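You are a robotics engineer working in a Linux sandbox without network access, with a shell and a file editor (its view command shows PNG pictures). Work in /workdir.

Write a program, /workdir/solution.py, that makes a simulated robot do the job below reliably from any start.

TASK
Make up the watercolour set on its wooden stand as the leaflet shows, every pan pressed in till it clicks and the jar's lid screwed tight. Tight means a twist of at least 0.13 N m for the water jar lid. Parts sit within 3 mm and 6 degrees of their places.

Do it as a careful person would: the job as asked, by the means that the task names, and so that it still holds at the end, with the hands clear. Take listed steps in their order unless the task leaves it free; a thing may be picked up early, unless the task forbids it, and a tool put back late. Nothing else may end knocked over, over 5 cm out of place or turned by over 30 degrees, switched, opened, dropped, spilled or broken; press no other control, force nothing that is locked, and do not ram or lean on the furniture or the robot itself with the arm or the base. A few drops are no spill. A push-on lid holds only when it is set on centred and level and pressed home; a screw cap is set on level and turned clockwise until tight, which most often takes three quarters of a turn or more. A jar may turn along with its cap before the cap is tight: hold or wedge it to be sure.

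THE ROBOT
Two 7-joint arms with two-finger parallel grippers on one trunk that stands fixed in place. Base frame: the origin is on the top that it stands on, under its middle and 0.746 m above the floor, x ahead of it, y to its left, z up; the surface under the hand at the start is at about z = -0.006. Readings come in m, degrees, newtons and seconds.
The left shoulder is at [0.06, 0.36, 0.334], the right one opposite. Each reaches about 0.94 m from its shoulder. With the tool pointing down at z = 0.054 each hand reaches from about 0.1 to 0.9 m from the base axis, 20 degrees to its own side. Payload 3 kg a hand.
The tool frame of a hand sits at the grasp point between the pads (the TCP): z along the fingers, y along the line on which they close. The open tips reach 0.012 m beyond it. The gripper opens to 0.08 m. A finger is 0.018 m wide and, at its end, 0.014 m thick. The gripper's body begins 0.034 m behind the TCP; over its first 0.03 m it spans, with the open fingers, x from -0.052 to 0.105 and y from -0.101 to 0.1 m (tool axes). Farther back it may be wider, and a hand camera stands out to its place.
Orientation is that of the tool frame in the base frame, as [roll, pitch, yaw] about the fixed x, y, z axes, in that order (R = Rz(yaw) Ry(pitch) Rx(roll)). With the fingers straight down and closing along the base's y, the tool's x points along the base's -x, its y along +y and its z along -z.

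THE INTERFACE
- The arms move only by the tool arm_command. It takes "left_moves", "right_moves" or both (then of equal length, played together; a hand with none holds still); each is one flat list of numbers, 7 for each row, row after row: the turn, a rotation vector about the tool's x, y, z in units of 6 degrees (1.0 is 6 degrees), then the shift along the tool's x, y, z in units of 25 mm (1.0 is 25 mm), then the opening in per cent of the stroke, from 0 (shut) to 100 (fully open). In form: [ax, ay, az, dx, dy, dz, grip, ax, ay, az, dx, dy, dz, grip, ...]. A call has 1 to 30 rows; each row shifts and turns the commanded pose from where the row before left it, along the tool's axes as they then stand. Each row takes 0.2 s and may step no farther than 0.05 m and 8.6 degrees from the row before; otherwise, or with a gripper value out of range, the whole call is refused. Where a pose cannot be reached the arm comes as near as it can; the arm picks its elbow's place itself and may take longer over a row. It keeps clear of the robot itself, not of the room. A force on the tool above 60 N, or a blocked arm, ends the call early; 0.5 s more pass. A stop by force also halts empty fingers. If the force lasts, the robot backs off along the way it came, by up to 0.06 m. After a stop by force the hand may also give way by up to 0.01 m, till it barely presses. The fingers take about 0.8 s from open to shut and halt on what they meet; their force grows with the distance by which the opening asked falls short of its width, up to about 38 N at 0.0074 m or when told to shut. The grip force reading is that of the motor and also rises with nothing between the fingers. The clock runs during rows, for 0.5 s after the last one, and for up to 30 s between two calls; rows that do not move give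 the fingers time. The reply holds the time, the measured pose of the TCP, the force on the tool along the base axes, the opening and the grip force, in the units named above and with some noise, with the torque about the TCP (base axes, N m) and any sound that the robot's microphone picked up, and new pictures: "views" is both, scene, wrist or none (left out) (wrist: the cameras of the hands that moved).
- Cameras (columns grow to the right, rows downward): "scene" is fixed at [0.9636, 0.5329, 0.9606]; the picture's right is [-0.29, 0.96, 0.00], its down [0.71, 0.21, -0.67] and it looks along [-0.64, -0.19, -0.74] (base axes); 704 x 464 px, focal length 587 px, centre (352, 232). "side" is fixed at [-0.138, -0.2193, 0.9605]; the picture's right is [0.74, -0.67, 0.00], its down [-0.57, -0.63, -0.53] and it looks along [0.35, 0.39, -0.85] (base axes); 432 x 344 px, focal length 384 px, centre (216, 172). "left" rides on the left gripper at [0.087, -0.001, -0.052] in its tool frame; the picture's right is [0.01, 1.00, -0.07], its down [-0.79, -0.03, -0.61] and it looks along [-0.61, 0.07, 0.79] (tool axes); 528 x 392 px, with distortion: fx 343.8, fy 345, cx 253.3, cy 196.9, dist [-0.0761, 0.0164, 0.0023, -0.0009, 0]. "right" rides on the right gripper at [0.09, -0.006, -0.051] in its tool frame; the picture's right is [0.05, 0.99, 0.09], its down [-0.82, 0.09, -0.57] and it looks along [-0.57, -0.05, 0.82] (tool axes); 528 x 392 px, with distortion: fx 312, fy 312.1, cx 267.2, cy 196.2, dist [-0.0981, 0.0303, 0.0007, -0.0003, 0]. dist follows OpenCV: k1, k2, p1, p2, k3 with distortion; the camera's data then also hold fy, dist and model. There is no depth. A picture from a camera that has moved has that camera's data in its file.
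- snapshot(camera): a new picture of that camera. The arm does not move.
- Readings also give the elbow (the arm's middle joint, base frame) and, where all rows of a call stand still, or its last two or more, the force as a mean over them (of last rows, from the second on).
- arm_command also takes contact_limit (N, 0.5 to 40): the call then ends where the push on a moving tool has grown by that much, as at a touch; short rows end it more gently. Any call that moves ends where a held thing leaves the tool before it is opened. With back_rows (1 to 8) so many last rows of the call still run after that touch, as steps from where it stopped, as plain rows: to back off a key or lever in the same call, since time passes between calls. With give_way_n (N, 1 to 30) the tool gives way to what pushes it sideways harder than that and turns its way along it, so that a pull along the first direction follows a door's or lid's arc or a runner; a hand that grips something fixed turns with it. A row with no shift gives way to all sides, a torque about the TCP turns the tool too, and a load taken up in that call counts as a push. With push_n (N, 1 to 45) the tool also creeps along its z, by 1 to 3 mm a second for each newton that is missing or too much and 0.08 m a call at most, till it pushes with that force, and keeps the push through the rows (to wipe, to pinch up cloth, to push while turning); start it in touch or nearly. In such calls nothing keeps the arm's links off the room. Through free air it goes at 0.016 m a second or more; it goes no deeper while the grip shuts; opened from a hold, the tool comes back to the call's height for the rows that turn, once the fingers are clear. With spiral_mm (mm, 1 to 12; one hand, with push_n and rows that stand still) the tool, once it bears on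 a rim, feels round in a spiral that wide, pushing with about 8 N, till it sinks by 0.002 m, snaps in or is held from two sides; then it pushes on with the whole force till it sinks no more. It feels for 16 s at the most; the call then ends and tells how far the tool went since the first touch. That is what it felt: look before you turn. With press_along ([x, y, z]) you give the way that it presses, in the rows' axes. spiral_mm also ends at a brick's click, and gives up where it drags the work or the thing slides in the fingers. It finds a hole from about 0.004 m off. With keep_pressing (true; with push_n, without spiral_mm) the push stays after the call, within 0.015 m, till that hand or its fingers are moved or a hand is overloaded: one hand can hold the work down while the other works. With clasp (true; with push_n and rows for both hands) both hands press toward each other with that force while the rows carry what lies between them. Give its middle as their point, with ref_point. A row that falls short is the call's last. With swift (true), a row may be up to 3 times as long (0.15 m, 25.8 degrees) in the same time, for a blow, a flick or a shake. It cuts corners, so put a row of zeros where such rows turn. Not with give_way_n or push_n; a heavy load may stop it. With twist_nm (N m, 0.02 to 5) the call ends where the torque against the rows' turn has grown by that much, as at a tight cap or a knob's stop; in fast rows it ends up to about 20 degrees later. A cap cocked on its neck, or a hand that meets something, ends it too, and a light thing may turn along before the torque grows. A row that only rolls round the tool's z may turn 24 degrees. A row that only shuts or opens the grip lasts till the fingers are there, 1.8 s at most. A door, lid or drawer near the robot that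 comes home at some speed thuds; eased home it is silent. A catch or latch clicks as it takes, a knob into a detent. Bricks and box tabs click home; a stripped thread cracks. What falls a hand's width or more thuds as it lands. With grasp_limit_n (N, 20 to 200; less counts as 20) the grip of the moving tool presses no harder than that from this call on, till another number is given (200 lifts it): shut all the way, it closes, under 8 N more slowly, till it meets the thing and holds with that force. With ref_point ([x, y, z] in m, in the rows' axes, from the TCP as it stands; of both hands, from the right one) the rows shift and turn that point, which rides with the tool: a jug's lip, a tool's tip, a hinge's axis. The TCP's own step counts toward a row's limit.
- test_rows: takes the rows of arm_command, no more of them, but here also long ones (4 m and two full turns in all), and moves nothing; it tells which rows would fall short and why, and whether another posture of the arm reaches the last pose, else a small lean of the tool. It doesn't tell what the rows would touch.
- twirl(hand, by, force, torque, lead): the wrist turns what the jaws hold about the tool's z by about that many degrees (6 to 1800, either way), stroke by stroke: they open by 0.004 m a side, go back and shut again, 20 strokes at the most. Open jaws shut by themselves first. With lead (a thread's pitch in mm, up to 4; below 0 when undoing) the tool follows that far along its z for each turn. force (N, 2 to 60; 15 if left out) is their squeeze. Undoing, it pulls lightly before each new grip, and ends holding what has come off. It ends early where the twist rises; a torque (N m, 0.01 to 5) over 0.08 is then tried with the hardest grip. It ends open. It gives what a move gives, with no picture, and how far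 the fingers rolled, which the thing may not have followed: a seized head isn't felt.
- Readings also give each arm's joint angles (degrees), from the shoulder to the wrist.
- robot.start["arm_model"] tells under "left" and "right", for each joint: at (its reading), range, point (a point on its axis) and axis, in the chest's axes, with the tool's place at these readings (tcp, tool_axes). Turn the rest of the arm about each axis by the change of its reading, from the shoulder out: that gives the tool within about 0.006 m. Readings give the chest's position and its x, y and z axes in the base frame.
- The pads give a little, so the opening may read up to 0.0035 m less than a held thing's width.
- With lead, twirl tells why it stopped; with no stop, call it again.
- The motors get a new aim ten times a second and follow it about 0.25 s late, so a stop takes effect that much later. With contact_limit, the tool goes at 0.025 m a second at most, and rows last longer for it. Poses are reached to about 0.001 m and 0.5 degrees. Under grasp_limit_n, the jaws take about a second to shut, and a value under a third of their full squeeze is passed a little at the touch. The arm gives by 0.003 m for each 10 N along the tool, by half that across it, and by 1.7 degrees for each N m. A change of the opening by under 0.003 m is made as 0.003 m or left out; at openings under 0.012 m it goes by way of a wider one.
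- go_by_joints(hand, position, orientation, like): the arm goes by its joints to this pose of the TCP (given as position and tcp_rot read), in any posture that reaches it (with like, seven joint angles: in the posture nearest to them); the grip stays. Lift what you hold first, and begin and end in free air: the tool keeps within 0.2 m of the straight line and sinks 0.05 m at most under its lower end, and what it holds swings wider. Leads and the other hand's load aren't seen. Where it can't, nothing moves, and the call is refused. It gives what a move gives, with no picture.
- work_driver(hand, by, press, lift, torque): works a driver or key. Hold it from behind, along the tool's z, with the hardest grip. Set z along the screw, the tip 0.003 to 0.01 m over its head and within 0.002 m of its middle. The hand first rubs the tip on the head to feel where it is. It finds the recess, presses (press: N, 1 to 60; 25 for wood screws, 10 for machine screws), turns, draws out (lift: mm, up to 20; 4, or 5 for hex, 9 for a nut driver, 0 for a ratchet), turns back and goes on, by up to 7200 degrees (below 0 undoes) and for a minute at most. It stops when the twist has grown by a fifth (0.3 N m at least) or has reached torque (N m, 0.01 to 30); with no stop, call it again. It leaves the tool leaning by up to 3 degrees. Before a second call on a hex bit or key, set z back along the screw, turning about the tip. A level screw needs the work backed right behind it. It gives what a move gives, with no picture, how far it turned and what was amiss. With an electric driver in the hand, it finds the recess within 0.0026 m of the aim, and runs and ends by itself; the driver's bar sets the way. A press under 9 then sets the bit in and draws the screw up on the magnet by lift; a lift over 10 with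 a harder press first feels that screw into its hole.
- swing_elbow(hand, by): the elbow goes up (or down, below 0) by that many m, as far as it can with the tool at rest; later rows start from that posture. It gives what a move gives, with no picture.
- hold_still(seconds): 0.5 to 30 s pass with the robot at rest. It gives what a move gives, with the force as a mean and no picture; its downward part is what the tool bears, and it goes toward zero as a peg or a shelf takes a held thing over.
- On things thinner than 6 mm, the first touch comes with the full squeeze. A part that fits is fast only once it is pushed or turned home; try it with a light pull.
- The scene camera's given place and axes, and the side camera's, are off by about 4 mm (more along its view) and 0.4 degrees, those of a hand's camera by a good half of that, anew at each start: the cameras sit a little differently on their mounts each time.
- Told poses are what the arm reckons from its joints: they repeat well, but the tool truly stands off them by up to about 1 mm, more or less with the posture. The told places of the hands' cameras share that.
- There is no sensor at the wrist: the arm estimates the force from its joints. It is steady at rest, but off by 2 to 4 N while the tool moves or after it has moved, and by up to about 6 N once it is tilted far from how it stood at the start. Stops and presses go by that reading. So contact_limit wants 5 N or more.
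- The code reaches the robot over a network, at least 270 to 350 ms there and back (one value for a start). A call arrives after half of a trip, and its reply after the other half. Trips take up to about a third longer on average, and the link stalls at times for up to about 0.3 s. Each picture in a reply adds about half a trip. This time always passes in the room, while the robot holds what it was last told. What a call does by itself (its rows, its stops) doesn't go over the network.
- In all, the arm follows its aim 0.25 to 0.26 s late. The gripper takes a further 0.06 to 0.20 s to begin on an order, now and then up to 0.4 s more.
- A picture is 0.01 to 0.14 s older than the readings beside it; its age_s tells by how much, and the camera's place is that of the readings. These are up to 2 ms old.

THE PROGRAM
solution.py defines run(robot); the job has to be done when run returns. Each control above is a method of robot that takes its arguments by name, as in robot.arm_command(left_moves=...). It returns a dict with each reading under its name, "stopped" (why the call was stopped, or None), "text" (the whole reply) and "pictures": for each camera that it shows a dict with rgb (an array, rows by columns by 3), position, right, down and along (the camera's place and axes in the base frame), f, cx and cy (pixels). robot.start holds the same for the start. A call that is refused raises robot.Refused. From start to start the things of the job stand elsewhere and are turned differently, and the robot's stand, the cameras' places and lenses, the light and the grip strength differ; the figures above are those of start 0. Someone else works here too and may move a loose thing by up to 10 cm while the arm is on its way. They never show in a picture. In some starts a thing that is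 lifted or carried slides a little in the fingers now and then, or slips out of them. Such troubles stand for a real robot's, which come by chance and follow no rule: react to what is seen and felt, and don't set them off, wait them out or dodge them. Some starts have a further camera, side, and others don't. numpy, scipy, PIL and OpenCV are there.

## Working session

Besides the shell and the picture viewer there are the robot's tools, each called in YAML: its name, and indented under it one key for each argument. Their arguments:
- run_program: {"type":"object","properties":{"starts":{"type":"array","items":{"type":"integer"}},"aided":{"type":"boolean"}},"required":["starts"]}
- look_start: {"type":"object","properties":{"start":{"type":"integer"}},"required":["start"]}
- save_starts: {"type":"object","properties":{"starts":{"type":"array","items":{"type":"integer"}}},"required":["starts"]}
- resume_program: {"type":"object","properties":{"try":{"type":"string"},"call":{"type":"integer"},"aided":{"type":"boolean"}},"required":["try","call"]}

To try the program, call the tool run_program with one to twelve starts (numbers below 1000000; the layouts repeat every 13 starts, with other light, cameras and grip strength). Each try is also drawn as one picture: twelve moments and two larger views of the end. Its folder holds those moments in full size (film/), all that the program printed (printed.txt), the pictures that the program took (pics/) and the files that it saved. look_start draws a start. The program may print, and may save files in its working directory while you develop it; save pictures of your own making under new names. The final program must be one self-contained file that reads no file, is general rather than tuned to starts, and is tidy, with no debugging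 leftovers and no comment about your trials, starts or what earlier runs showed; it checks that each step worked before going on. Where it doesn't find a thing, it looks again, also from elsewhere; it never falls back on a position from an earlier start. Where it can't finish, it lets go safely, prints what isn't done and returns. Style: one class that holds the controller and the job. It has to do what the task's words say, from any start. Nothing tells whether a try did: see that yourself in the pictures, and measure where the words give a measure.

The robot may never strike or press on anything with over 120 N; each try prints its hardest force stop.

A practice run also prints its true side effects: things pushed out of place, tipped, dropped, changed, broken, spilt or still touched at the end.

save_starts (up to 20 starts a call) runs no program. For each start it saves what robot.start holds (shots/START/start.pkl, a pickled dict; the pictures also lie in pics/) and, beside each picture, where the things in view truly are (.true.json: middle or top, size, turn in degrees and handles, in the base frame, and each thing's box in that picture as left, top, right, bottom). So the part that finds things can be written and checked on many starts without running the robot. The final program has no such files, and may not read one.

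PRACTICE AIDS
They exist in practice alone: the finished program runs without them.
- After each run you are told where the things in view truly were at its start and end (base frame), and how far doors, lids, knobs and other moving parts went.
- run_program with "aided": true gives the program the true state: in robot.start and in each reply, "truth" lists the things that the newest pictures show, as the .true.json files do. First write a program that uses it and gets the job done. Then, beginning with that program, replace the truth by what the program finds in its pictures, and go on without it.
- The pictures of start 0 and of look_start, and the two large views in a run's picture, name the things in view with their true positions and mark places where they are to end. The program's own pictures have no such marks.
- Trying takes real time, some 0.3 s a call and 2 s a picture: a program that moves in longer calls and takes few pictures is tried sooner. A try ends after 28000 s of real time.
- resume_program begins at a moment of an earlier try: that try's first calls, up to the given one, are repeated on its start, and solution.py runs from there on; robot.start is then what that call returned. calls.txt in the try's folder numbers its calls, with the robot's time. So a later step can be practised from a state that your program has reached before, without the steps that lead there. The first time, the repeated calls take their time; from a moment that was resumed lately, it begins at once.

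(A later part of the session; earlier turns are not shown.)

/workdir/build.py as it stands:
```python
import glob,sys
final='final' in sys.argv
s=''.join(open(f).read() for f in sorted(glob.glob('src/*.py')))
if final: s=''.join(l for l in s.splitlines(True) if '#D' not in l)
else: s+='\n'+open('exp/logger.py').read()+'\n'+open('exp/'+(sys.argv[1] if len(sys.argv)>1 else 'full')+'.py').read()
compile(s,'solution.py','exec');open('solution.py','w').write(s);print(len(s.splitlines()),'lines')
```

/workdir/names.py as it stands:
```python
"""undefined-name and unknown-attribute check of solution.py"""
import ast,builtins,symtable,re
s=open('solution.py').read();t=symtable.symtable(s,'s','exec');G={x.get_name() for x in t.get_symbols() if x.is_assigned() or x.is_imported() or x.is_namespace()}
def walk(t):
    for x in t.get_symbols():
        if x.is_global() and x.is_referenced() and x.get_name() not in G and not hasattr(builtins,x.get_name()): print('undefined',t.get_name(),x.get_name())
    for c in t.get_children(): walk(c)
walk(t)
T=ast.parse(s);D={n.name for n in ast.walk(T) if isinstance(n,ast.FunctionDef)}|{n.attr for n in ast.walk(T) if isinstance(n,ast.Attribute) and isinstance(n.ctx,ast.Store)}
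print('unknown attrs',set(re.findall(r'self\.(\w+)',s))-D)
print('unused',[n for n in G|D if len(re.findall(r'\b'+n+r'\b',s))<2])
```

```bash
cd /workdir && cat mc.py && OMP_NUM_THREADS=1 timeout 550 python mc.py 0 1 2>&1 | tail -30
```

```text
"""offline planner over moved stands: mc.py n runs..."""
from dev import *
import dev,sys,time
from chk import true_parts
dev.log=lambda *a:0
K={'pan':PAN,'eraser':ERASER,'dish':DISH,'jar':JAR,'lid':LID}
RUNS={n%13:f'{r}_start{n}' for r,ns in(('018',(130,134,138,142)),('020',(157,158,159,161,162,163,165,166,167))) for n in ns}
def fresh(r):
    j=job(r,0);j.balked=[];j.fence_off();j.held=None
    for k,p in enumerate(j.parts):
        m=STICKS[p.colour] if p.kind.long else PALE_PAN if p.name in('white pan','pink pan') else K[p.kind.name]
        p.model=m;p.kinds=[resized(q,j.size) for q in [m]+FALLEN if q.name==m.name];p.kind=p.kinds[0]
        p.mirages=[];p.cocked=p.bedded=p.seated=False;p.tries=0
    j.head_for=lambda *a:0
    return j
def scenario(a):
    i,seed=a;j=fresh(RUNS[i]);R=np.random.default_rng(seed+100*i);d=np.zeros(2)
    rim=rectangle(shift(z=-15),*np.multiply(BOARD,j.size),8)[:,POINT];obs=j.things()[1:4]+j.things()[6:]+j.fixtures()+[np.r_[p[:14],60,p[15:]] for p in PLATES]
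    for _ in range(500*(seed>0)):
        t=R.uniform(0,7);d=R.uniform(30,100)*np.array([np.cos(t),np.sin(t)])
        if distances(apply(j.stand@shift(*d),rim),obs).min()>2 and not any(j.on_stand(shift(*-j.stand[:2,:2]@d)@p.pose) for p in j.parts):break
    else:
        if seed: return f'{i} no room'
    j.stand=j.stand@shift(*d);o=[]
    for k,p in enumerate(j.parts):
        for _ in range(3*(k not in (3,4,8,9,10) or not seed)):
            try:t=j.grips_at(p,p.pose);require(t,'');m=j.plan(p,t)
            except RuntimeError as e: o.append(f'!!{k}:{p.kind.name}({len(j.grips_at(p,p.pose))},{len(j.grips_at(p))})');break
            j.side=m.take.side
            if m.put.cost>6 or m.take.cost>8 or m.put.spot is not None:o.append(f'{k}:{p.kind.name} {m.take.cost:.0f}/{m.put.cost:.0f}'+'V'*(m.put.spot is not None)+f'r{m.put.hold.roll}'*bool(m.put.hold.roll))
            if m.put.spot is None:break
            p.pose=m.put.spot
        p.pose=j.stand@p.seat
        try:
            if k in(0,1,2,6,11):j.hover_over([p.pose@shift(z=p.kind.half[2]+1)],LEANS,0,p)
            if k==19:j.hover_over(p.pose@shift(z=-p.kind.half[2]/3)@turn(Z,(0,-35,-75)),[0],54,p)
        except RuntimeError:o.append(f'!!fasten{k}')
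    return f'{i} {d.round()} '+' '.join(o)
if __name__=='__main__':
    from multiprocessing import Pool
    L=[int(x) for x in sys.argv[3:]] or list(RUNS)
    for s in Pool(2).imap(scenario,[(i,s) for i in L for s in range(int(sys.argv[1]),int(sys.argv[2]))]):print(s,flush=True)
0 [0. 0.] 7:pan 1/7 8:pan 1/1V
4 [0. 0.] 
8 [0. 0.] 15:jar 9/6 16:pencil 0/8r20 17:wash brush 0/6r15
12 [0. 0.] 5:pan 3/2V 15:jar 2/1V
1 [0. 0.] 
2 [0. 0.] 5:pan 3/1V 10:pan 1/1V 11:pan 1/1V
3 [0. 0.] 
5 [0. 0.] 
6 [0. 0.] 0:pan 6/8 2:pan 5/8 6:pan 11/15 7:pan 5/15
7 [0. 0.] 
9 [0. 0.] 5:pan 1/1V
10 [0. 0.] 
11 [0. 0.] 5:pan 2/1V 11:pan 2/1V
```

```bash
cd /workdir && python build.py full && python names.py; cat exp/full.py; cat ev.py
```

```text
1778 lines
unknown attrs set()
unused ['resumed', '_SHOTS', '__getattr__']
def run(robot):
    WatercolourJob(Spy(robot)).run()
"""compact event list of runs"""
import sys,re
for r in sys.argv[1:]:
    print('==',r);o='';t=0
    for l in open(r+'/log.txt'):
        l=re.sub(r'\s+',' ',l).replace('[ ','[').replace(' ]',']').strip();w=l.split()
        if l.startswith('#'):
            m=re.match(r'#(\d+) (\d+)s',l)
            if m:n,t=m.groups()
            if 'REFUSED' in l:o+=' refused'
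            if 'left the tool' in l:o+=' DROP'
        elif l.startswith('PLAN'):
            m=re.match(r'PLAN (.*) (l|r)\w+ (\d+) (\d+) lean (\S+) tips (\S+) (\S+) cost \S+ \S+ (N|\[)',l);print(o);o=f'#{n} {t}s {m[1][-10:]} {m[2]}{m[5]}'+(' t'+m[6])*(m[6] in('10.5','36.5'))+' VIA'*(m[8]=='[')
        elif l.startswith('RAKED'):o+=' RAKE'+''.join(str([round(float(x)) for x in v.split()[:2]]) for v in re.findall(r'\[(.*?)\]',l)[:2])
        elif l.startswith('NIP'):o+=' '+l
        elif l.startswith('gripped'):o+=' g'+w[1]
        elif l.startswith('INSERT'):o+=' i'+re.findall(r'\[(.*?)\]',l)[0].split()[2][:4]
        elif l.startswith('SEAT'):
            v=[float(x) for x in re.findall(r'\[(.*?)\]',l)[0].split()];o+=(' ok' if 'True' in l else ' OFF')+'('+','.join(f'{x:.1f}' for x in v[:3])+''.join(f',{x:.0f}' for x in v[3:] if 'True' not in l)+')'
        elif l.startswith('OVER') and 'False' in l:o+=' <'+l[:70]+'>'
        elif l.startswith('PRESSED'):o+=(' click' if 'True' in l else ' NOCLICK')+re.findall(r'\[(.*?)\]',l)[0].split()[2][:2]
        elif l.startswith(('TROUBLE','FAILED','Traceback','STAND AG','NO VIEW','TWIRL')) or 'Error' in l:o+=(' <'+l.replace('TROUBLE ','').replace('the ','')[-34:]+'>')*(l!='TROUBLE')
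        elif l.startswith('found') and o.startswith('#'):o+=' found'+str([round(float(x)) for x in re.findall(r'\[(.*?)\]',l)[0].split()])+f' c{float(w[w.index("cost")+1]):.0f}'+'F'*('FALLEN' in l)+f' T{float(w[-1]):.0f}'*(float(w[-1])>1)+f'#{n}'
    print(o,'END',t)
```

run_program:
  starts: [201,203,195,197]

```text
start 201: the program ran to its end; ended at 1404 s after 564 calls; force stops 0; side effects: none; picture: runs/034_start201/film.png
truly, at the start (base frame, m): wooden paint stand middle [0.265, 0.2, 0.01], turned -84.0 degrees; mixing dish middle [0.181, -0.022, 0.003], turned -16.0 degrees; mixing dish middle [0.1, -0.091, 0.003], turned 11.0 degrees; square water jar middle [0.182, -0.118, 0.017], turned -52.0 degrees; block eraser middle [0.306, -0.056, 0.002], turned 25.0 degrees; red round brush middle [0.469, -0.077, 0.014], turned -92.0 degrees; blue wash brush middle [0.385, -0.073, 0.014], turned -92.0 degrees; yellow sketching pencil middle [0.427, -0.073, 0.014], turned -92.0 degrees; white paint pan middle [0.238, 0.433, 0.009], turned -81.0 degrees; yellow paint pan middle [0.166, 0.475, 0.009], turned -81.0 degrees; orange paint pan middle [0.293, 0.495, 0.009], turned -81.0 degrees; red paint pan middle [0.221, 0.537, 0.009], turned -81.0 degrees; pink paint pan middle [0.15, 0.579, 0.009], turned -81.0 degrees; green paint pan middle [0.213, 0.588, 0.009], turned -81.0 degrees; blue paint pan middle [0.174, 0.423, 0.009], turned -81.0 degrees; grey paint pan middle [0.23, 0.485, 0.009], turned -81.0 degrees
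truly, at the end (base frame, m): wooden paint stand middle [0.266, 0.199, 0.01], turned -84.0 degrees; mixing dish middle [0.181, -0.022, 0.003], turned -16.0 degrees; mixing dish middle [0.1, -0.091, 0.003], turned 11.0 degrees; square water jar middle [0.182, -0.118, 0.017], turned -52.0 degrees; block eraser middle [0.306, -0.056, 0.002], turned 25.0 degrees; red round brush middle [0.469, -0.077, 0.014], turned -92.0 degrees; blue wash brush middle [0.385, -0.073, 0.014], turned -92.0 degrees; yellow sketching pencil middle [0.427, -0.073, 0.014], turned -92.0 degrees; white paint pan middle [0.238, 0.335, 0.014], turned -84.0 degrees; yellow paint pan middle [0.241, 0.308, 0.014], turned 96.0 degrees; orange paint pan middle [0.244, 0.28, 0.014], turned 96.0 degrees; red paint pan middle [0.247, 0.252, 0.014], turned 97.0 degrees; pink paint pan middle [0.25, 0.225, 0.014], turned -84.0 degrees; green paint pan middle [0.253, 0.197, 0.014], turned -84.0 degrees; blue paint pan middle [0.18, 0.329, 0.015], turned -84.0 degrees; grey paint pan middle [0.183, 0.301, 0.014], turned -84.0 degrees
Stopped, because the blue pan cannot be fitted. Not done: blue pan, pale pink eraser, white dish, white dish, light blue jar, yellow pencil, blue wash brush, red round brush, black lid.

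start 203: the program ran to its end; ended at 1836 s after 579 calls; force stops 0; side effects: none; picture: runs/034_start203/film.png
truly, at the start (base frame, m): wooden paint stand middle [0.253, 0.217, 0.006], turned -135.0 degrees; mixing dish middle [0.016, 0.137, 0.0], turned -16.0 degrees; mixing dish middle [0.075, 0.065, 0.0], turned -68.0 degrees; square water jar middle [-0.089, 0.03, 0.013], turned -162.0 degrees; block eraser middle [0.145, -0.003, -0.001], turned -53.0 degrees; red round brush middle [0.188, -0.195, 0.01], turned -167.0 degrees; blue wash brush middle [0.17, -0.119, 0.01], turned -167.0 degrees; yellow sketching pencil middle [0.181, -0.157, 0.01], turned -167.0 degrees; white paint pan middle [0.359, 0.45, 0.005], turned -147.0 degrees; yellow paint pan middle [0.367, 0.528, 0.005], turned -147.0 degrees; teal paint pan middle [0.393, 0.399, 0.005], turned -147.0 degrees; red paint pan middle [0.442, 0.505, 0.005], turned -147.0 degrees; pink paint pan middle [0.45, 0.583, 0.005], turned -147.0 degrees; purple paint pan middle [0.518, 0.481, 0.005], turned -147.0 degrees; blue paint pan middle [0.325, 0.501, 0.005], turned -147.0 degrees; green paint pan middle [0.484, 0.532, 0.005], turned -147.0 degrees
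truly, at the end (base frame, m): wooden paint stand middle [0.253, 0.216, 0.006], turned -135.0 degrees; mixing dish middle [0.016, 0.137, 0.0], turned -16.0 degrees; mixing dish middle [0.075, 0.065, 0.0], turned -68.0 degrees; square water jar middle [-0.089, 0.03, 0.013], turned -162.0 degrees; block eraser middle [0.145, -0.003, -0.001], turned -53.0 degrees; red round brush middle [0.188, -0.195, 0.01], turned -167.0 degrees; blue wash brush middle [0.17, -0.119, 0.01], turned -167.0 degrees; yellow sketching pencil middle [0.181, -0.157, 0.01], turned -167.0 degrees; white paint pan middle [0.335, 0.315, 0.01], turned -135.0 degrees; yellow paint pan middle [0.317, 0.297, 0.01], turned -135.0 degrees; teal paint pan middle [0.299, 0.279, 0.01], turned -136.0 degrees; red paint pan middle [0.281, 0.261, 0.01], turned -135.0 degrees; pink paint pan middle [0.263, 0.242, 0.01], turned -135.0 degrees; purple paint pan middle [0.245, 0.224, 0.01], turned -136.0 degrees; blue paint pan middle [0.297, 0.354, 0.01], turned -135.0 degrees; green paint pan middle [0.279, 0.336, 0.01], turned -135.0 degrees
Stopped, because the orange pan cannot be fitted. Not done: orange pan, pale pink eraser, white dish, white dish, light blue jar, yellow pencil, blue wash brush, red round brush, black lid.

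start 195: the program ran to its end; ended at 1359 s after 680 calls; force stops 0; side effects: none; picture: runs/034_start195/film.png
truly, at the start (base frame, m): wooden paint stand middle [0.308, 0.179, 0.01], turned -92.0 degrees; mixing dish middle [0.15, 0.067, 0.003], turned 21.0 degrees; mixing dish middle [0.197, -0.031, 0.003], turned 23.0 degrees; square water jar middle [0.113, -0.09, 0.017], turned -96.0 degrees; block eraser middle [0.318, -0.064, 0.002], turned 20.0 degrees; red round brush middle [0.486, -0.137, 0.014], turned -83.0 degrees; blue wash brush middle [0.405, -0.146, 0.014], turned -83.0 degrees; yellow sketching pencil middle [0.445, -0.139, 0.014], turned -83.0 degrees; white paint pan middle [0.276, 0.436, 0.009], turned -110.0 degrees; yellow paint pan middle [0.23, 0.513, 0.009], turned -110.0 degrees; grey paint pan middle [0.295, 0.489, 0.009], turned -110.0 degrees; red paint pan middle [0.314, 0.543, 0.009], turned -110.0 degrees; pink paint pan middle [0.268, 0.619, 0.009], turned -110.0 degrees; green paint pan middle [0.333, 0.596, 0.009], turned -110.0 degrees; blue paint pan middle [0.211, 0.459, 0.009], turned -110.0 degrees; teal paint pan middle [0.341, 0.413, 0.009], turned -110.0 degrees
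truly, at the end (base frame, m): wooden paint stand middle [0.311, 0.18, 0.01], turned -92.0 degrees; mixing dish middle [0.302, 0.062, 0.015], turned 105.0 degrees; mixing dish middle [0.239, 0.064, 0.015], turned 19.0 degrees; square water jar middle [0.37, 0.059, 0.029], turned -94.0 degrees; block eraser middle [0.269, 0.131, 0.014], turned 88.0 degrees; red round brush middle [0.345, 0.235, 0.024], turned -92.0 degrees; blue wash brush middle [0.372, 0.234, 0.024], turned -92.0 degrees; yellow sketching pencil middle [0.398, 0.236, 0.024], turned -92.0 degrees; white paint pan middle [0.305, 0.314, 0.014], turned 88.0 degrees; yellow paint pan middle [0.304, 0.287, 0.014], turned -92.0 degrees; grey paint pan middle [0.302, 0.26, 0.014], turned 88.0 degrees; red paint pan middle [0.301, 0.233, 0.014], turned 88.0 degrees; pink paint pan middle [0.3, 0.206, 0.014], turned 88.0 degrees; green paint pan middle [0.299, 0.18, 0.014], turned -92.0 degrees; blue paint pan middle [0.248, 0.316, 0.014], turned 88.0 degrees; teal paint pan middle [0.247, 0.289, 0.014], turned -92.0 degrees
The watercolour set is made up.

start 197: the program ran to its end; ended at 1470 s after 703 calls; force stops 0; side effects: none; picture: runs/034_start197/film.png
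truly, at the start (base frame, m): wooden paint stand middle [0.282, -0.175, 0.016], turned -87.0 degrees; mixing dish middle [0.186, -0.388, 0.009], turned 3.0 degrees; mixing dish middle [0.228, -0.464, 0.009], turned 6.0 degrees; square water jar middle [0.218, -0.552, 0.023], turned -60.0 degrees; block eraser middle [0.344, -0.386, 0.008], turned 12.0 degrees; red round brush middle [0.515, -0.443, 0.02], turned -61.0 degrees; blue wash brush middle [0.442, -0.484, 0.02], turned -61.0 degrees; yellow sketching pencil middle [0.477, -0.462, 0.02], turned -61.0 degrees; white paint pan middle [0.231, 0.062, 0.014], turned -91.0 degrees; yellow paint pan middle [0.161, 0.121, 0.014], turned -91.0 degrees; grey paint pan middle [0.232, 0.12, 0.014], turned -91.0 degrees; red paint pan middle [0.233, 0.178, 0.014], turned -91.0 degrees; pink paint pan middle [0.163, 0.237, 0.014], turned -91.0 degrees; green paint pan middle [0.234, 0.236, 0.014], turned -91.0 degrees; blue paint pan middle [0.16, 0.063, 0.014], turned -91.0 degrees; teal paint pan middle [0.302, 0.06, 0.014], turned -91.0 degrees
truly, at the end (base frame, m): wooden paint stand middle [0.282, -0.175, 0.016], turned -87.0 degrees; mixing dish middle [0.284, -0.297, 0.022], turned -20.0 degrees; mixing dish middle [0.218, -0.3, 0.022], turned 37.0 degrees; square water jar middle [0.355, -0.293, 0.036], turned 4.0 degrees; block eraser middle [0.243, -0.23, 0.021], turned -87.0 degrees; red round brush middle [0.311, -0.114, 0.031], turned -87.0 degrees; blue wash brush middle [0.339, -0.114, 0.031], turned -87.0 degrees; yellow sketching pencil middle [0.366, -0.111, 0.031], turned -87.0 degrees; white paint pan middle [0.261, -0.038, 0.02], turned -86.0 degrees; yellow paint pan middle [0.263, -0.065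, 0.02], turned -87.0 degrees; grey paint pan middle [0.265, -0.093, 0.02], turned -87.0 degrees; red paint pan middle [0.266, -0.121, 0.02], turned 93.0 degrees; pink paint pan middle [0.268, -0.149, 0.02], turned -87.0 degrees; green paint pan middle [0.269, -0.176, 0.02], turned -87.0 degrees; blue paint pan middle [0.203, -0.041, 0.02], turned -86.0 degrees; teal paint pan middle [0.204, -0.069, 0.02], turned -87.0 degrees
The watercolour set is made up.
```

```bash
cd /workdir && python ev.py runs/034_start201 runs/034_start203 | cut -c1-260; python ev.py runs/034_start195 runs/034_start197 | grep -E 'NIP|<|==' | cut -c1-400
```

```text
== runs/034_start201

#62 175s yellow pan l47 g-1.1 i1.18 ok(0.1,0.2,0.5) click23
#87 225s green pan l24 g-1.15 i1.9 ok(-0.2,0.2,1.6) click24
#112 272s white pan l36 t10.5 g-1.35 i4.82 ok(0.1,-0.2,0.7) click34
#138 317s orange pan l36 g-1.3 i1.72 ok(0.3,0.3,1.1) click40
#164 368s red pan l36 g-1.3 i2.95 ok(0.1,0.2,1.9) click29
#189 417s pink pan l36 g-1.3 DROP <arm was stopped on its way> found[264, 690, 2] c5#208
#208 476s pink pan l12 VIA g-1.15 i-0.4 OFF(96.4,39.1,5.1,0,0,0)
#225 524s pink pan r0 OFF(96.2,39.2,5.1,0,0,0) g-1.1 i1.22 ok(0.1,0.3,2.2) click49
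#256 583s blue pan l47 t10.5 g-1.35 i18.0 i18.0 i18.0 i18.0 i18.0 i18.0 i18.0 i18.0 ok(0.1,-0.1,1.1) <hand does not get there> <hand does not get there> <hand does not get there> found[181, 329, 16] c1#308 <hand does not get there> RAKE[12, -16][10, -16] found
#395 1060s grey pan l47 t10.5 g-1.15 i5.62 ok(0.2,-0.1,0.8) click43
#424 1117s purple pan l47 g-1.1 i1.68 ok(0.1,0.1,1.0) click43
#457 1188s brown pan l47 g-1.1 i1.85 ok(0.3,-0.1,1.1) click32
#488 1253s teal pan l47 g-1.1 i3.35 i3.35 i3.25 i3.45 i3.25 i6.55 i7.45 i3.25 ok(0.2,0.6,1.2) click32
#533 1343s black pan l47 g-1.1 i1.8 ok(0.3,0.1,0.7) click37 <Traceback (most recent call last):> <raise RuntimeError(trouble)> <meError: blue pan cannot be fitted> END 1404
== runs/034_start203

#72 210s yellow pan l24 g-1.76 i1.48 ok(-0.3,-0.0,1.5) click21
#97 254s purple pan l36 g-1.76 i1.53 ok(-0.1,-0.1,1.3) click26
#122 299s white pan l24 g-1.68 i1.45 ok(-0.2,0.3,1.4) click23
#147 343s teal pan l36 g-1.68 i0.79
#163 370s red pan l36 g-1.68 i2.2 ok(-0.3,0.1,1.6) click25
#188 414s pink pan l36 g-1.68 i0.21
#204 442s blue pan l36 g-1.68 i0.53
#220 471s green pan l36 g-1.68 i1.47 ok(-0.2,0.1,2.1) click23
#245 516s grey pan l36 g-1.68 i1.79 ok(-0.0,0.3,1.9) click25
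#270 559s brown pan l36 g-1.68 refused refused refused refused refused refused i1.66 ok(0.2,0.3,2.5) click24 <o hand gets at place of orange pan> found[434, 426, 5] c3#316 <o hand gets at place of orange pan> found[434, 426, 5] c6#323 <o hand gets at place of 
#332 710s black pan l36 g-1.76 i1.37 ok(0.5,-0.0,1.0) click13 <o hand gets at place of orange pan> <NO VIEW [45.99 334.97 0.] 300 0> <NO VIEW [-51.72 -329.9 0.] 300 0> found[434, 426, 5] c11#432 <o hand gets at place of orange pan> <NO VIEW [45.99 334.97 0.] 3
== runs/034_start195
#549 1055s black lid l0 g-1.43 i4.39 i4.59 i4.39 i4.29 i0.59 ok(0.0,-0.2,0.4) NIP 9.2 0.03 0.3 0.18 NIP 16.8 0.18 0.59 0.12 NIP 18. 0.12 0.57 0.13 <TWIRL True 6.54 5.59> ok(0.0,-0.2,-5.4) END 1358
== runs/034_start197
#572 1144s black lid r24 g-1.66 i3.65 i3.85 i4.05 i3.95 i3.85 i-0.0 ok(0.6,0.2,1.3) NIP 13.6 -0.07 0.22 -0.07 NIP 17.2 -0.07 0.33 0. <TWIRL True 6.68 5.77> ok(0.6,0.1,-6.3) END 1469
```

View /workdir/runs/034_start201/film.png

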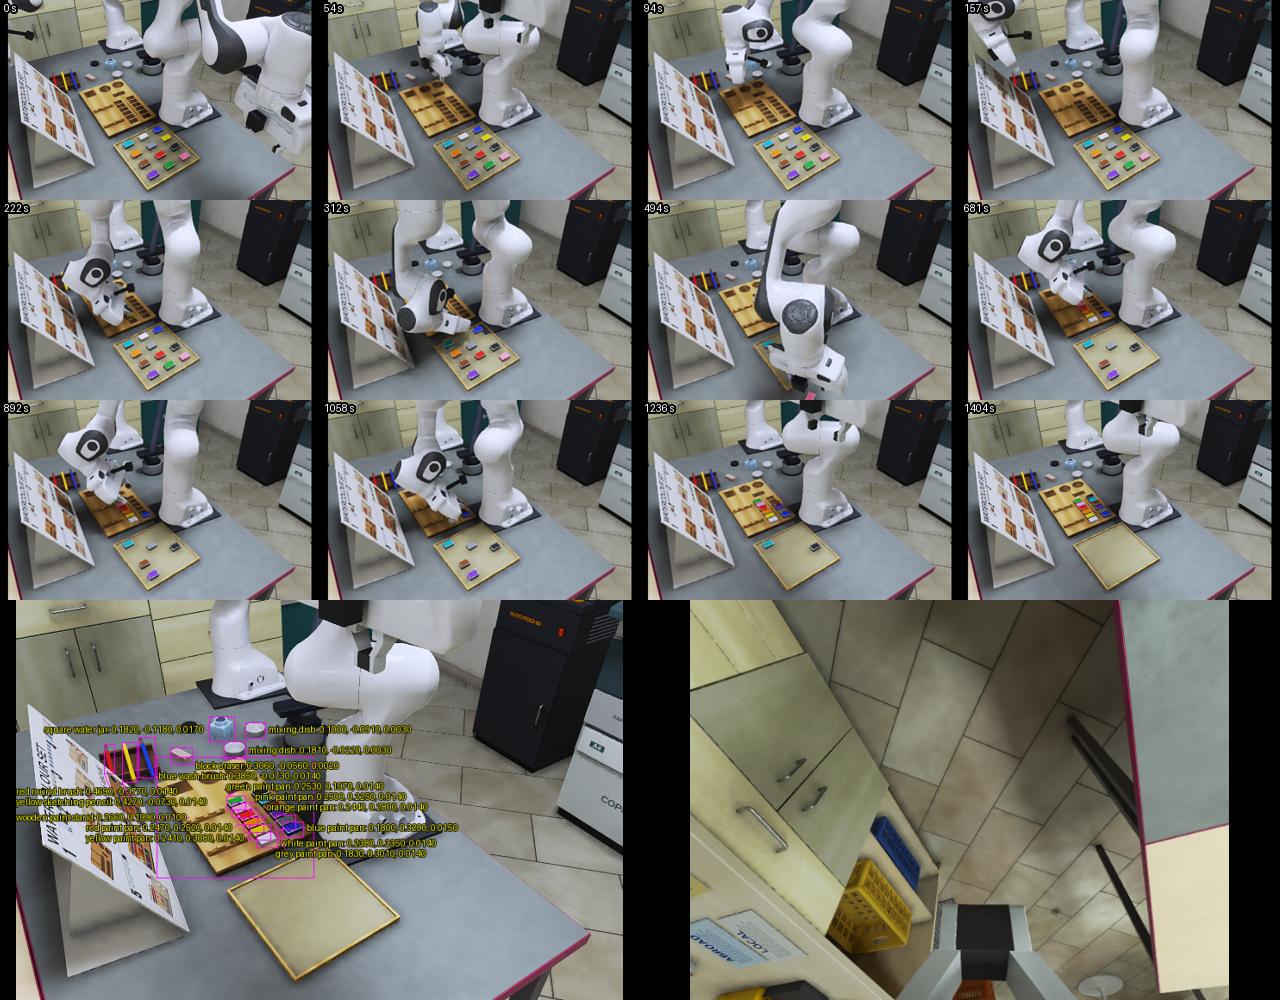

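```bash
cd /workdir && cat lg.py; cat exp/logger.py; awk '/^#256 /,/^#312 /' runs/034_start201/log.txt | cut -c1-330 | head -120
```

```text
import sys,re
r,key=sys.argv[1:3];a,b=map(int,sys.argv[3:5]);w=int(sys.argv[5]) if len(sys.argv)>5 else 0
L=open(f'runs/{r}/log.txt').read().splitlines()
k=[i for i,l in enumerate(L) if re.search(key,l)][w]
for l in L[max(k-a,0):k+b+1]:
    l=re.sub(r'\s+',' ',l);l=re.sub(r'(\d)\.(?=[ \]])',r'\1',l).replace('[ ','[').replace(' ]',']').replace("{'views': 'wrist'}",'PIC').replace("'contact_limit': ",'cl').replace('arm_c ','')
    l=re.sub(r's/\d+','s',l);l=re.sub(r"\{'stopped': .stopped in (row \d+) \(\w+ hand\): the force on the tool changed.*",r'STOP \1',l)
    print(l[:230])

import pickle, time, traceback
_LOG = open('log.txt', 'w')
_T0 = time.time()
_SHOTS = []
def log(*a):
    _LOG.write(' '.join(np.array2string(np.asarray(x), precision=2, suppress_small=True, max_line_width=300) if isinstance(x, (np.ndarray, np.floating, float)) else str(x) for x in a) + '\n'); _LOG.flush()
class Spy:
    def __init__(s, robot):
        s.r = robot; s.start = robot.start; s.Refused = robot.Refused; s.n = 0; s.truth = robot.start.get('truth')
    def __getattr__(s, name):
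        def f(**k):
            s.n += 1
            side = k.get('hand') or ('left' if 'left_moves' in k else 'right')
            o = {a: (np.round(b, 3).tolist() if isinstance(b, (list, float)) else b) for a, b in k.items() if not a.endswith('_moves') and a not in ('hand', 'orientation', 'like', 'position')}
            try:
                r = getattr(s.r, name)(**k)
            except s.r.Refused as e:
                log(f'  #{s.n} REFUSED', name, side, np.round(k.get('position', 0), 3), np.round(k.get('like', 0)), e); raise
            x = {a: b for a, b in r.items() if not a.startswith(('left_', 'right_', 'chest', 'stopped in')) and a not in ('text', 'pictures', 'clock', 'truth', 'stops so far') and b is not None and 'allow' not in a}
            if 'clock' in r:
                q = np.array(r[side + '_joint angles'])
                log(f"  #{s.n} {r['clock']:.0f}s/{time.time()-_T0:.0f}", name[:5], side[0], np.array(r[side + '_position']) * 1000, np.round(r[side + '_tcp_rot']), 'F', np.round(r[side + '_contact_force']), 'w', round(r[side + '_gripper_width'] * 1000, 1),
                    *(['q', q.round(), 'dq', round(np.abs(q - k['like']).max())] if 'like' in k else []), o or '', x or '')
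            else: log(f'  #{s.n}', name, o, x)
            if r.get('pictures'):
                s.truth = r.get('truth')
                with open('shots.pkl', 'ab') as fh: pickle.dump(dict(r, n=s.n), fh)
            return r
        return f
def dump(j, name='state.pkl'):
    with open(name, 'ab') as fh: pickle.dump(dict({k: v for k, v in vars(j).items() if k not in ('robot', 'state')}, n=j.robot.n, state={k: v for k, v in j.state.items() if k not in ('pictures', 'text')}), fh)
def resumed(robot, run, n):
    S = []
    with open(f'/workdir/runs/{run}/state.pkl', 'rb') as f:
        while True:
            try: S.append(pickle.load(f))
            except EOFError: break
    s = [s for s in S if s['n'] <= n][-1]
    j = WatercolourJob(Spy(robot)); j.robot.n = n
    j.__dict__.update({k: v for k, v in s.items() if k not in ('state', 'n', 'aim')})
    return j
import builtins
def print(*a):
    if not str(a[0]).startswith('Setback'): builtins.print(*a)
```

```bash
cd /workdir && cat src/45*| head -120; diff src_v5/20_arm.py src/20_arm.py
```

```text
# ---------------------------------------------------------------- the loose parts

SQUARELY, ALL_ROUND = range(0, 360, 90), range(0, 360, 18)
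LEANS = (0, 12, -12, 24, 36, -24, 47, -32, 53, 60, 70)


def make_hold(tips, headings, leans=LEANS, cost=0.0, width=None, roll=0, short=0.0):
    """A way to hold a part: with the fingertips at that height, at any of the headings and leans.

    Width is that of a place narrower than the part; short is how far above its seat the part may be let go.
    """
    return Record(tips=tips, turns=[(heading, lean) for lean in leans for heading in headings],
                  cost=cost, width=width, roll=roll, short=short)


def make_kind(name, extent, outline, foot, edges, paint, symmetry, holds, floor=0.0):
    """A kind of part, described standing on z = 0 and kept in a frame at its middle.

    Its top's outline and its foot serve to find it, the edges to locate it from close by and the paint spots to
    tell its colour. It is the same again after a turn by symmetry, and it starts on a floor that high above the table.
    """
    middle = shift(z=-extent[Z] / 2)
    return Record(name=name, half=np.divide(extent, 2), outline=moved(middle, outline), paint=apply(middle, paint),
                  contour=moved(middle, np.vstack([outline] + foot)), edges=moved(middle, np.vstack(edges)),
                  symmetry=symmetry, round=symmetry < 90, long=extent[X] > 100, holds=holds, floor=floor,
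                  fallen=False, colour=None)


def make_stick(name, profile, paint_end):
    """A pencil or brush along x, with a profile of (x, radius) pairs; it is painted from its butt to paint_end."""
    (butt, butt_radius), shape = profile[0], shaft(4.5, profile, 2)
    shape = shape[(shape[:, X] > paint_end) | (np.arange(len(shape)) % 6 < 2)]
    ends = [edge((x, -2, z), (x, 2, z), 3) for x, z in ((butt, butt_radius + 4), (paint_end, 8.6))]
    holds = [make_hold(0.5, (0, 180), LEANS[:5], abs(roll) / 10, roll=roll, short=abs(roll) / 8)
             for roll in (0, 8, -8, 15, -15, 20, -20)]
    return make_kind(name, (184, 9, 9), np.vstack([edge((-75, y, 4.5), (75, y, 4.5), 16) for y in (-4.5, 4.5)]), [],
                     [shape] + ends, spots(np.arange(butt + 2, paint_end - 1, 2.5), (-1.5, 1.5), 4.5), 360, holds, RACK_FLOOR)


def make_fallen(name, extent, symmetry, marks=(), paint_xs=(-4, 0, 4), neck=0.0, colour=None):
    """A box-shaped part that has fallen on its head or on its side, with its top and any neck toward x."""
    length, width, height = np.subtract(extent, (neck, 0, 0))
    top = rectangle(shift(-neck / 2, z=height), length, width, 3, ANY, SKYLINE)
    foot = rectangle(shift(-neck / 2, z=0.5), length, width, 4, ANY, OUTWARD)
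    sides = moved(shift(-neck / 2), posts(length, width, 2, height - 2, int(height / 7)))
    kind = make_kind(name, extent, top, [foot], [top, foot, sides, *marks], spots(paint_xs, np.arange(-2, 3) * width / 6, height),
                     symmetry, [make_hold(height / 3, SQUARELY, LEANS[:9])])
    kind.fallen, kind.colour = True, colour
    return kind


SKYLINE = (-0.9, 0, 0.44)  # the facing of a top edge that only shows against the background
PAN_SHELL = [rectangle(shift(z=13.6), 21.3, 32.4, 2.5, INWARD), rectangle(shift(z=0.8), 21, 32, 4, ANY, OUTWARD),
             posts(21, 32, 2, 12, 2)]
PAN_PAINT = [rectangle(shift(z=14.2), 18.6, 29.8, 4, OUTWARD, (0.7, 0, 0.7)),
             rectangle(shift(z=5.3), 21.3, 32.4, 4, DOWN, OUTWARD)]
PAN, PALE_PAN = (make_kind(
    'pan', (21, 32, 14.5), rectangle(shift(z=14), 20, 31, 4, ANY, SKYLINE),
    [rectangle(shift(z=5.3), 21.3, 32.4, 4, ANY, OUTWARD)], edges,
    spots((-6, 0, 6), range(-10, 11, 5), 14.3), 180, [make_hold(6.5, SQUARELY), make_hold(10.5, (90, 270), cost=3, short=4.5)],
    TRAY_FLOOR) for edges in (PAN_SHELL + PAN_PAINT, PAN_SHELL))
ERASER = make_kind(
    'eraser', (22, 52, 16), rectangle(shift(z=15.3), 21.5, 51.5, 4), [],
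    [rectangle(shift(z=15.3), 21.5, 51.5, 3), rectangle(shift(z=0.8), 22, 52, 4, ANY, OUTWARD), posts(21.5, 51.5, 2, 14, 2)],
    spots((-6, 0, 6), range(-21, 22, 7), 16), 180, [make_hold(6.5, SQUARELY)])
DISH = make_kind(
    'dish', (48.2, 48.2, 18), circle(shift(z=17.6), 24.2, 40, INWARD), [],
    [circle(shift(z=17.6), 24, 48), circle(shift(z=17.8), 20.9, 36, OUTWARD, OUTWARD),
     circle(shift(z=0.5), 23.1, 36, ANY, OUTWARD)],
    spots(range(-14, 15, 7), range(-14, 15, 7), 17), 18, [make_hold(7, ALL_ROUND)])
JAR = make_kind(
    'jar', (42.2, 42.2, 45), rectangle(shift(z=34.7), 42.2, 42.2, 5, ANY, SKYLINE),
    [rectangle(shift(z=0.5), 42, 42, 5, ANY, OUTWARD), circle(shift(z=45), 12.6, 20, OUTWARD)],
    [rectangle(shift(z=34.7), 42.2, 42.2, 5), circle(shift(z=45), 16, 24, INWARD), circle(shift(z=45), 12.6, 24, OUTWARD),
     rectangle(shift(z=0.5), 42, 42, 5, ANY, OUTWARD), posts(42, 42, 2, 33, 4)],
    np.vstack([spots((-16, 16), (-16, 16), 35), circle(shift(z=42), 16, 12)[:, POINT]]), 90,
    [make_hold(18, SQUARELY), make_hold(36.5, ALL_ROUND, cost=2, width=32)])
LID = make_kind(
    'lid', (40, 40, 12.3), circle(shift(z=12.3), 19.6, 36, ANY, SKYLINE), [circle(shift(z=0.3), 19.9, 36, DOWN, OUTWARD)],
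    [circle(shift(z=12.3), 19.6, 60, ANY, SKYLINE), circle(shift(z=0.3), 19.9, 60, DOWN, OUTWARD)],
    spots(range(-12, 13, 6), range(-12, 13, 6), 12.3), 18, [make_hold(2.5, ALL_ROUND)])
PENCIL = make_stick('pencil', [(-84.8, 4.4), (67, 4.4), (87, 0.5)], 67.2)
WASH_BRUSH = make_stick('wash brush', [(-88, 2.6), (-62, 4.5), (55, 4.5), (74, 3.5), (81, 4.4), (95, 0.5)], 54.5)
ROUND_BRUSH = make_stick('round brush', [(-88, 2.6), (-62, 4.4), (55, 4.4), (72, 2.5), (78, 2.9), (89, 0.5)], 54.5)
FALLEN = [
    *(make_fallen('pan', (14, width, height), 360, [edge((-1.7, -width / 2, height), (-1.7, width / 2, height), 8, INWARD)],
                  (0.6, 2, 3.4)) for width, height in ((32.2, 21.2), (21.2, 32.2))),
    make_fallen('pan', (21, 32, 14.5), 180, colour='white'),
    make_fallen('eraser', (16, 52, 22), 180), make_fallen('eraser', (16, 22, 52), 180),
    make_fallen('jar', (45, 42.2, 42.2), 360, [shaft(21.1, [(13, 16), (22.5, 16)], 1.5),
                                              circle(shift(22.5, z=21.1) @ turn(Y, 90), 16, 36, ANY, OUTWARD)], (-16, -5, 6), 10.3)]

COLOURS = {
    'white': (205, 204, 198), 'yellow': (205, 182, 25), 'orange': (215, 105, 30), 'red': (175, 28, 34),
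    'pink': (212, 135, 175), 'green': (35, 135, 45), 'blue': (30, 55, 165), 'grey': (130, 130, 134),
    'purple': (98, 45, 150), 'brown': (105, 56, 36), 'teal': (20, 142, 140), 'black': (32, 32, 35),
    'pale pink': (205, 165, 155), 'light blue': (140, 175, 190)}
PRINTED = {  # the pans' colours on the leaflet, against a brightness of 100 for the wood around them
    'white': (201, 189, 171), 'yellow': (201, 141, 29), 'orange': (203, 74, 34), 'red': (151, 27, 39),
    'pink': (203, 87, 117), 'green': (35, 83, 30), 'blue': (32, 48, 127), 'grey': (91, 87, 83),
    'purple': (68, 38, 100), 'brown': (78, 38, 30), 'teal': (28, 105, 93), 'black': (28, 25, 23)}
STICKS = {'yellow': PENCIL, 'blue': WASH_BRUSH, 'red': ROUND_BRUSH}


def resized(kind, size):
    changes = {name: moved(scaling(size), getattr(kind, name)) for name in ('outline', 'contour', 'edges')}
    changes.update({name: getattr(kind, name) * size for name in ('half', 'paint', 'floor')})
    return Record(**{**vars(kind), **changes})


def fit_pose(pictures, edges, pose, spread, solids=()):
    """Fits a model's pose, known to within a spread of shifts and turns along its own axes."""
    distance = min(norm(picture.eye[:3, 3] - pose[:3, 3]) for picture in pictures)
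    reach = int(min(900 * max(spread[:3]) / distance, 60)) + 4
    fit = fit_edges(pictures, lambda v, p: moved(inv(p.eye) @ pose @ to_pose(v), edges), spread, (reach, 2, 2), solids, True)
    fit.pose = pose @ to_pose(fit.values)
    return fit


def locate(pictures, kind, pose, solids, tilt):
85c85
<     cameras = [(x, y, z) for y in (-18, 18) for x, z in ((-35, -36), (-52, -42), (80, -48), (105, -42), (120, -62))]
---
>     cameras = [(x, y, z) for y in (-18, 0, 18) for x, z in ((-35, -36), (-52, -42), (80, -48), (105, -42), (120, -62))]
```

```bash
cd /workdir && python lg.py 034_start201 'PLAN blue pan' 0 50; grep -n "PLAN" runs/034_start203/log.txt | cut -c1-200
```

```text
PLAN blue pan left 90 90 lean 47 tips 10.5 0 cost 10.87 15.09 None [-81 -3 64 162 -4 66 -5] [49 -6 -49 163 2 68 7]
 #257 587s go_by r [579.1 -224.9 412.3] [-177 -2 -140] F [-0 -1 0] w 0 q [14 -4 2 111 -4 74 -23] dq 6 
 #258 590s go_by r [230.9 -656.4 509.2] [-180 0 165] F [1 -0 -1] w 0 q [-57 -38 -2 128 -1 90 -44] dq 3 
 #259 592s go_by l [236.5 432 110] [180 -47 -171] F [0 -1 1] w 49.8 q [-74 -2 57 162 -5 66 -4] dq 7 
 #260 594s l [237.7 432.1 110.9] [180 -47 -171] F [0 -2 1] w 35.8 PIC 
 track blue pan q 1 1 shown 1 col 0.82 [-0.44 -0.09 0.46 0 0 0.03] [173.61 422.48 9.07]
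 #261 596s l [178.8 422.8 47.2] [-180 -47 -171] F [-0 -2 2] w 35.8 
 #262 597s l [178.8 422.7 47.2] [180 -47 -171] F [-1 -2 2] w 35.8 PIC 
 track blue pan q 1 1 shown 1 col 0.54 [-0.08 0.19 -0.21 0 0 -0.09] [173.79 422.6 8.86]
 #263 599s l [179.8 424.1 26.9] [180 -47 -171] F [-2 -1 1] w 35.8 {cl9} 
 #264 600s l [179.8 424 26.9] [180 -47 -171] F [-2 -1 1] w 20.7 
 gripped -1.35 [0.32 -0.44 0.13 -0 0.2 0.1] blue pan [-8.93 0 16.84 -99.65 99.65 -43.12]
 #265 603s l [237.5 432.4 111] [-180 -47 -171] F [-1 -1 1] w 20.7 
 #266 607s go_by l [245 335.7 120.5] [180 -47 -174] F [-1 -1 0] w 20.7 q [46 -5 -45 163 3 68 7] dq 4 
 #267 608s l [245 335.9 120.5] [180 -47 -174] F [-1 -1 0] w 20.7 PIC 
 stand 0.91 164 [-0.32 0.11 0.13 0 0 0.1]
 #268 611s l [186.1 330.8 52] [-180 -47 -174] F [-1 -1 0] w 20.6 
 #269 612s l [186.3 330.6 52.3] [-180 -47 -174] F [-1 -1 0] w 20.6 PIC 
 stand 0.9 244 [-0.12 0.2 0.06 0 0 -0.04]
 #270 613s l [186.3 330.5 50.1] [-180 -47 -174] F [-1 -1 1] w 20.6 {cl7} {'left hand out of reach, approached as far as the arm can': "row 2 (row 2: the arm would meet the robot's body; short by 0.003 m and 0.0 degrees)"}
 #271 618s l [186.3 330.6 50.1] [-180 -47 -174] F [-1 -1 1] w 20.6 {cl7} 
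 INSERT blue pan (0, 0) [-0.77 0.21 18.02] [-0.7 -0.9 0.6]
 #272 619s l [186.3 330.6 50.1] [-180 -47 -174] F [-1 -1 0] w 20.6 {cl7} {'left hand out of reach, approached as far as the arm can': "row 1 (row 1: the arm would meet the robot's body; short by 0.003 m and 0.0 degrees)"}
 #273 623s l [186.3 330.6 50.1] [-180 -47 -174] F [-1 -1 0] w 20.6 {cl7} 
 INSERT blue pan (1, 0) [-0.77 0.21 18.02] [-0.7 -0.9 0.5]
 #274 624s l [186.3 330.6 50.1] [-180 -47 -174] F [-1 -1 1] w 20.6 {cl7} {'left hand out of reach, approached as far as the arm can': "row 1 (row 1: the arm would meet the robot's body; short by 0.003 m and 0.0 degrees)"}
 #275 629s l [186.3 330.6 50.1] [-180 -47 -174] F [-1 -1 1] w 20.6 {cl7} 
 INSERT blue pan (-1, 0) [-0.77 0.21 18.02] [-0.8 -0.9 0.6]
 #276 630s l [186.3 330.6 50.1] [-180 -47 -174] F [-1 -1 1] w 20.6 {cl7} {'left hand out of reach, approached as far as the arm can': "row 1 (row 1: the arm would meet the robot's body; short by 0.003 m and 0.0 degrees)"}
 #277 635s l [186.3 330.6 50.1] [-180 -47 -174] F [-1 -1 1] w 20.6 {cl7} 
 INSERT blue pan (0, 0.8) [-0.77 0.21 18.02] [-0.8 -0.9 0.6]
 #278 636s l [186.3 330.6 50.1] [-180 -47 -174] F [-1 -1 1] w 20.6 {cl7} {'left hand out of reach, approached as far as the arm can': "row 1 (row 1: the arm would meet the robot's body; short by 0.003 m and 0.0 degrees)"}
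 #279 640s l [186.3 330.6 50.1] [-180 -47 -174] F [-1 -1 1] w 20.6 {cl7} 
 INSERT blue pan (0, -0.8) [-0.77 0.21 18.02] [-0.8 -0.9 0.6]
 #280 641s l [186.3 330.6 50.1] [-180 -47 -174] F [-1 -1 1] w 20.6 {cl7} {'left hand out of reach, approached as far as the arm can': "row 1 (row 1: the arm would meet the robot's body; short by 0.003 m and 0.0 degrees)"}
 #281 646s l [186.3 330.6 50.1] [-180 -47 -174] F [-1 -1 1] w 20.6 {cl7} 
 INSERT blue pan (2.2, 0) [-0.77 0.21 18.02] [-0.7 -0.9 0.6]
 #282 647s l [186.3 330.6 50.1] [-180 -47 -174] F [-1 -1 1] w 20.6 {cl7} {'left hand out of reach, approached as far as the arm can': "row 1 (row 1: the arm would meet the robot's body; short by 0.003 m and 0.0 degrees)"}
 #283 651s l [186.3 330.6 50.1] [-180 -47 -174] F [-1 -1 1] w 20.6 {cl7} 
 INSERT blue pan (-2.2, 0) [-0.77 0.21 18.02] [-0.8 -0.8 0.6]
 #284 652s l [186.3 330.6 50.1] [-180 -47 -174] F [-1 -1 1] w 20.6 {cl7} {'left hand out of reach, approached as far as the arm can': "row 1 (row 1: the arm would meet the robot's body; short by 0.003 m and 0.0 degrees)"}
 #285 657s l [186.3 330.6 50.1] [-180 -47 -174] F [-1 -1 0] w 20.6 {cl7} 
 INSERT blue pan (0, 0) [-0.77 0.21 18.02] [-0.8 -0.8 0.5]
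 #286 658s l [186.4 330.5 50] [-180 -47 -174] F [-0 -0 1] w 24.6 
 #287 659s l [186.4 330.5 50] [-180 -47 -174] F [-0 -0 1] w 24.6 {'left hand out of reach, approached as far as the arm can': "row 1 (row 1: the arm would meet the robot's body; short by 0.006 m and 4.0 degrees)"}
 #288 661s l [186.4 330.5 50] [-180 -47 -174] F [-0 -1 1] w 48.6 PIC 
 #289 663s l [244.7 337.1 113.6] [-180 -47 -174] F [-0 -1 1] w 48.6 
 #290 664s l [244.7 336.8 113.4] [-180 -47 -174] F [-0 -1 0] w 48.6 PIC 
 stand 0.94 228 [0.05 0.33 -0.07 0 0 0.04]
 track blue pan q 1 1 shown 1 col 0.3 [0.05 -0.07 1.12 0 0 -0.89] [181.12 329.61 15.1]
 SEAT blue pan True [0.05 -0.07 1.12 0 0 -0.89]
107:PLAN yellow pan left 90 90 lean 24 tips 6.5 0 cost 1.45 2.11 None [ 27.  -1. -44. 157. -41.  38. -38.] [ 13.  -5.   8. 160. -12.  48. -14.]
143:PLAN purple pan left 90 90 lean 36 tips 6.5 0 cost 1.39 2.42 None [ -1.  23.   1. 124. -35.  60. -32.] [ 27.   2.  13. 153.  -4.  60.  -2.]
179:PLAN white pan left 180 180 lean 24 tips 6.5 0 cost 0.64 2.2 None [-13.   3.  -7. 150.   7.  51.   7.] [ 12.  -6. -15. 162.  21.  44.  25.]
215:PLAN teal pan left 180 180 lean 36 tips 6.5 0 cost 1.15 2.79 None [ -1.  15. -13. 135.  15.  66.   7.] [ 18.  -2. -21. 160.  28.  54.  19.]
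238:PLAN red pan left 180 180 lean 36 tips 6.5 0 cost 1.14 3.3 None [-29.  26.   5. 118.   4.  72.   7.] [ -2.  -4.   2. 163.  32.  53.  19.]
274:PLAN pink pan left 180 180 lean 36 tips 6.5 0 cost 1.14 5.09 None [-29.  31.  -2. 107.   2.  77.   1.] [ -7.  -7.  12. 166.  36.  52.  19.]
297:PLAN blue pan left 180 180 lean 36 tips 6.5 0 cost 1.13 3.28 None [-26.  12.  -4. 140.   3.  64.   1.] [-84.  -0.  69. 157.  21.  57.  13.]
320:PLAN green pan left 180 180 lean 36 tips 6.5 0 cost 1.18 3.48 None [-29.  32.   4. 106.   3.  78.   7.] [-30.  -4.  17. 161.  23.  56.  13.]
356:PLAN grey pan left 180 180 lean 36 tips 6.5 0 cost 1.14 4.65 None [-17.  19.  -7. 128.   8.  68.   4.] [  2.  -7. -13. 165.  22.  54.  16.]
392:PLAN brown pan left 180 180 lean 36 tips 6.5 0 cost 1.16 7.29 None [-19.  27.   1. 115.   9.  73.  10.] [100.  37. -99. 165.  56.  77.  -8.]
471:PLAN black pan left 90 90 lean 36 tips 6.5 0 cost 1.72 4.68 None [ -7.  11.  -5. 144. -44.  50. -32.] [ 14.  -5.  26. 163.  -2.  58.  -5.]
```

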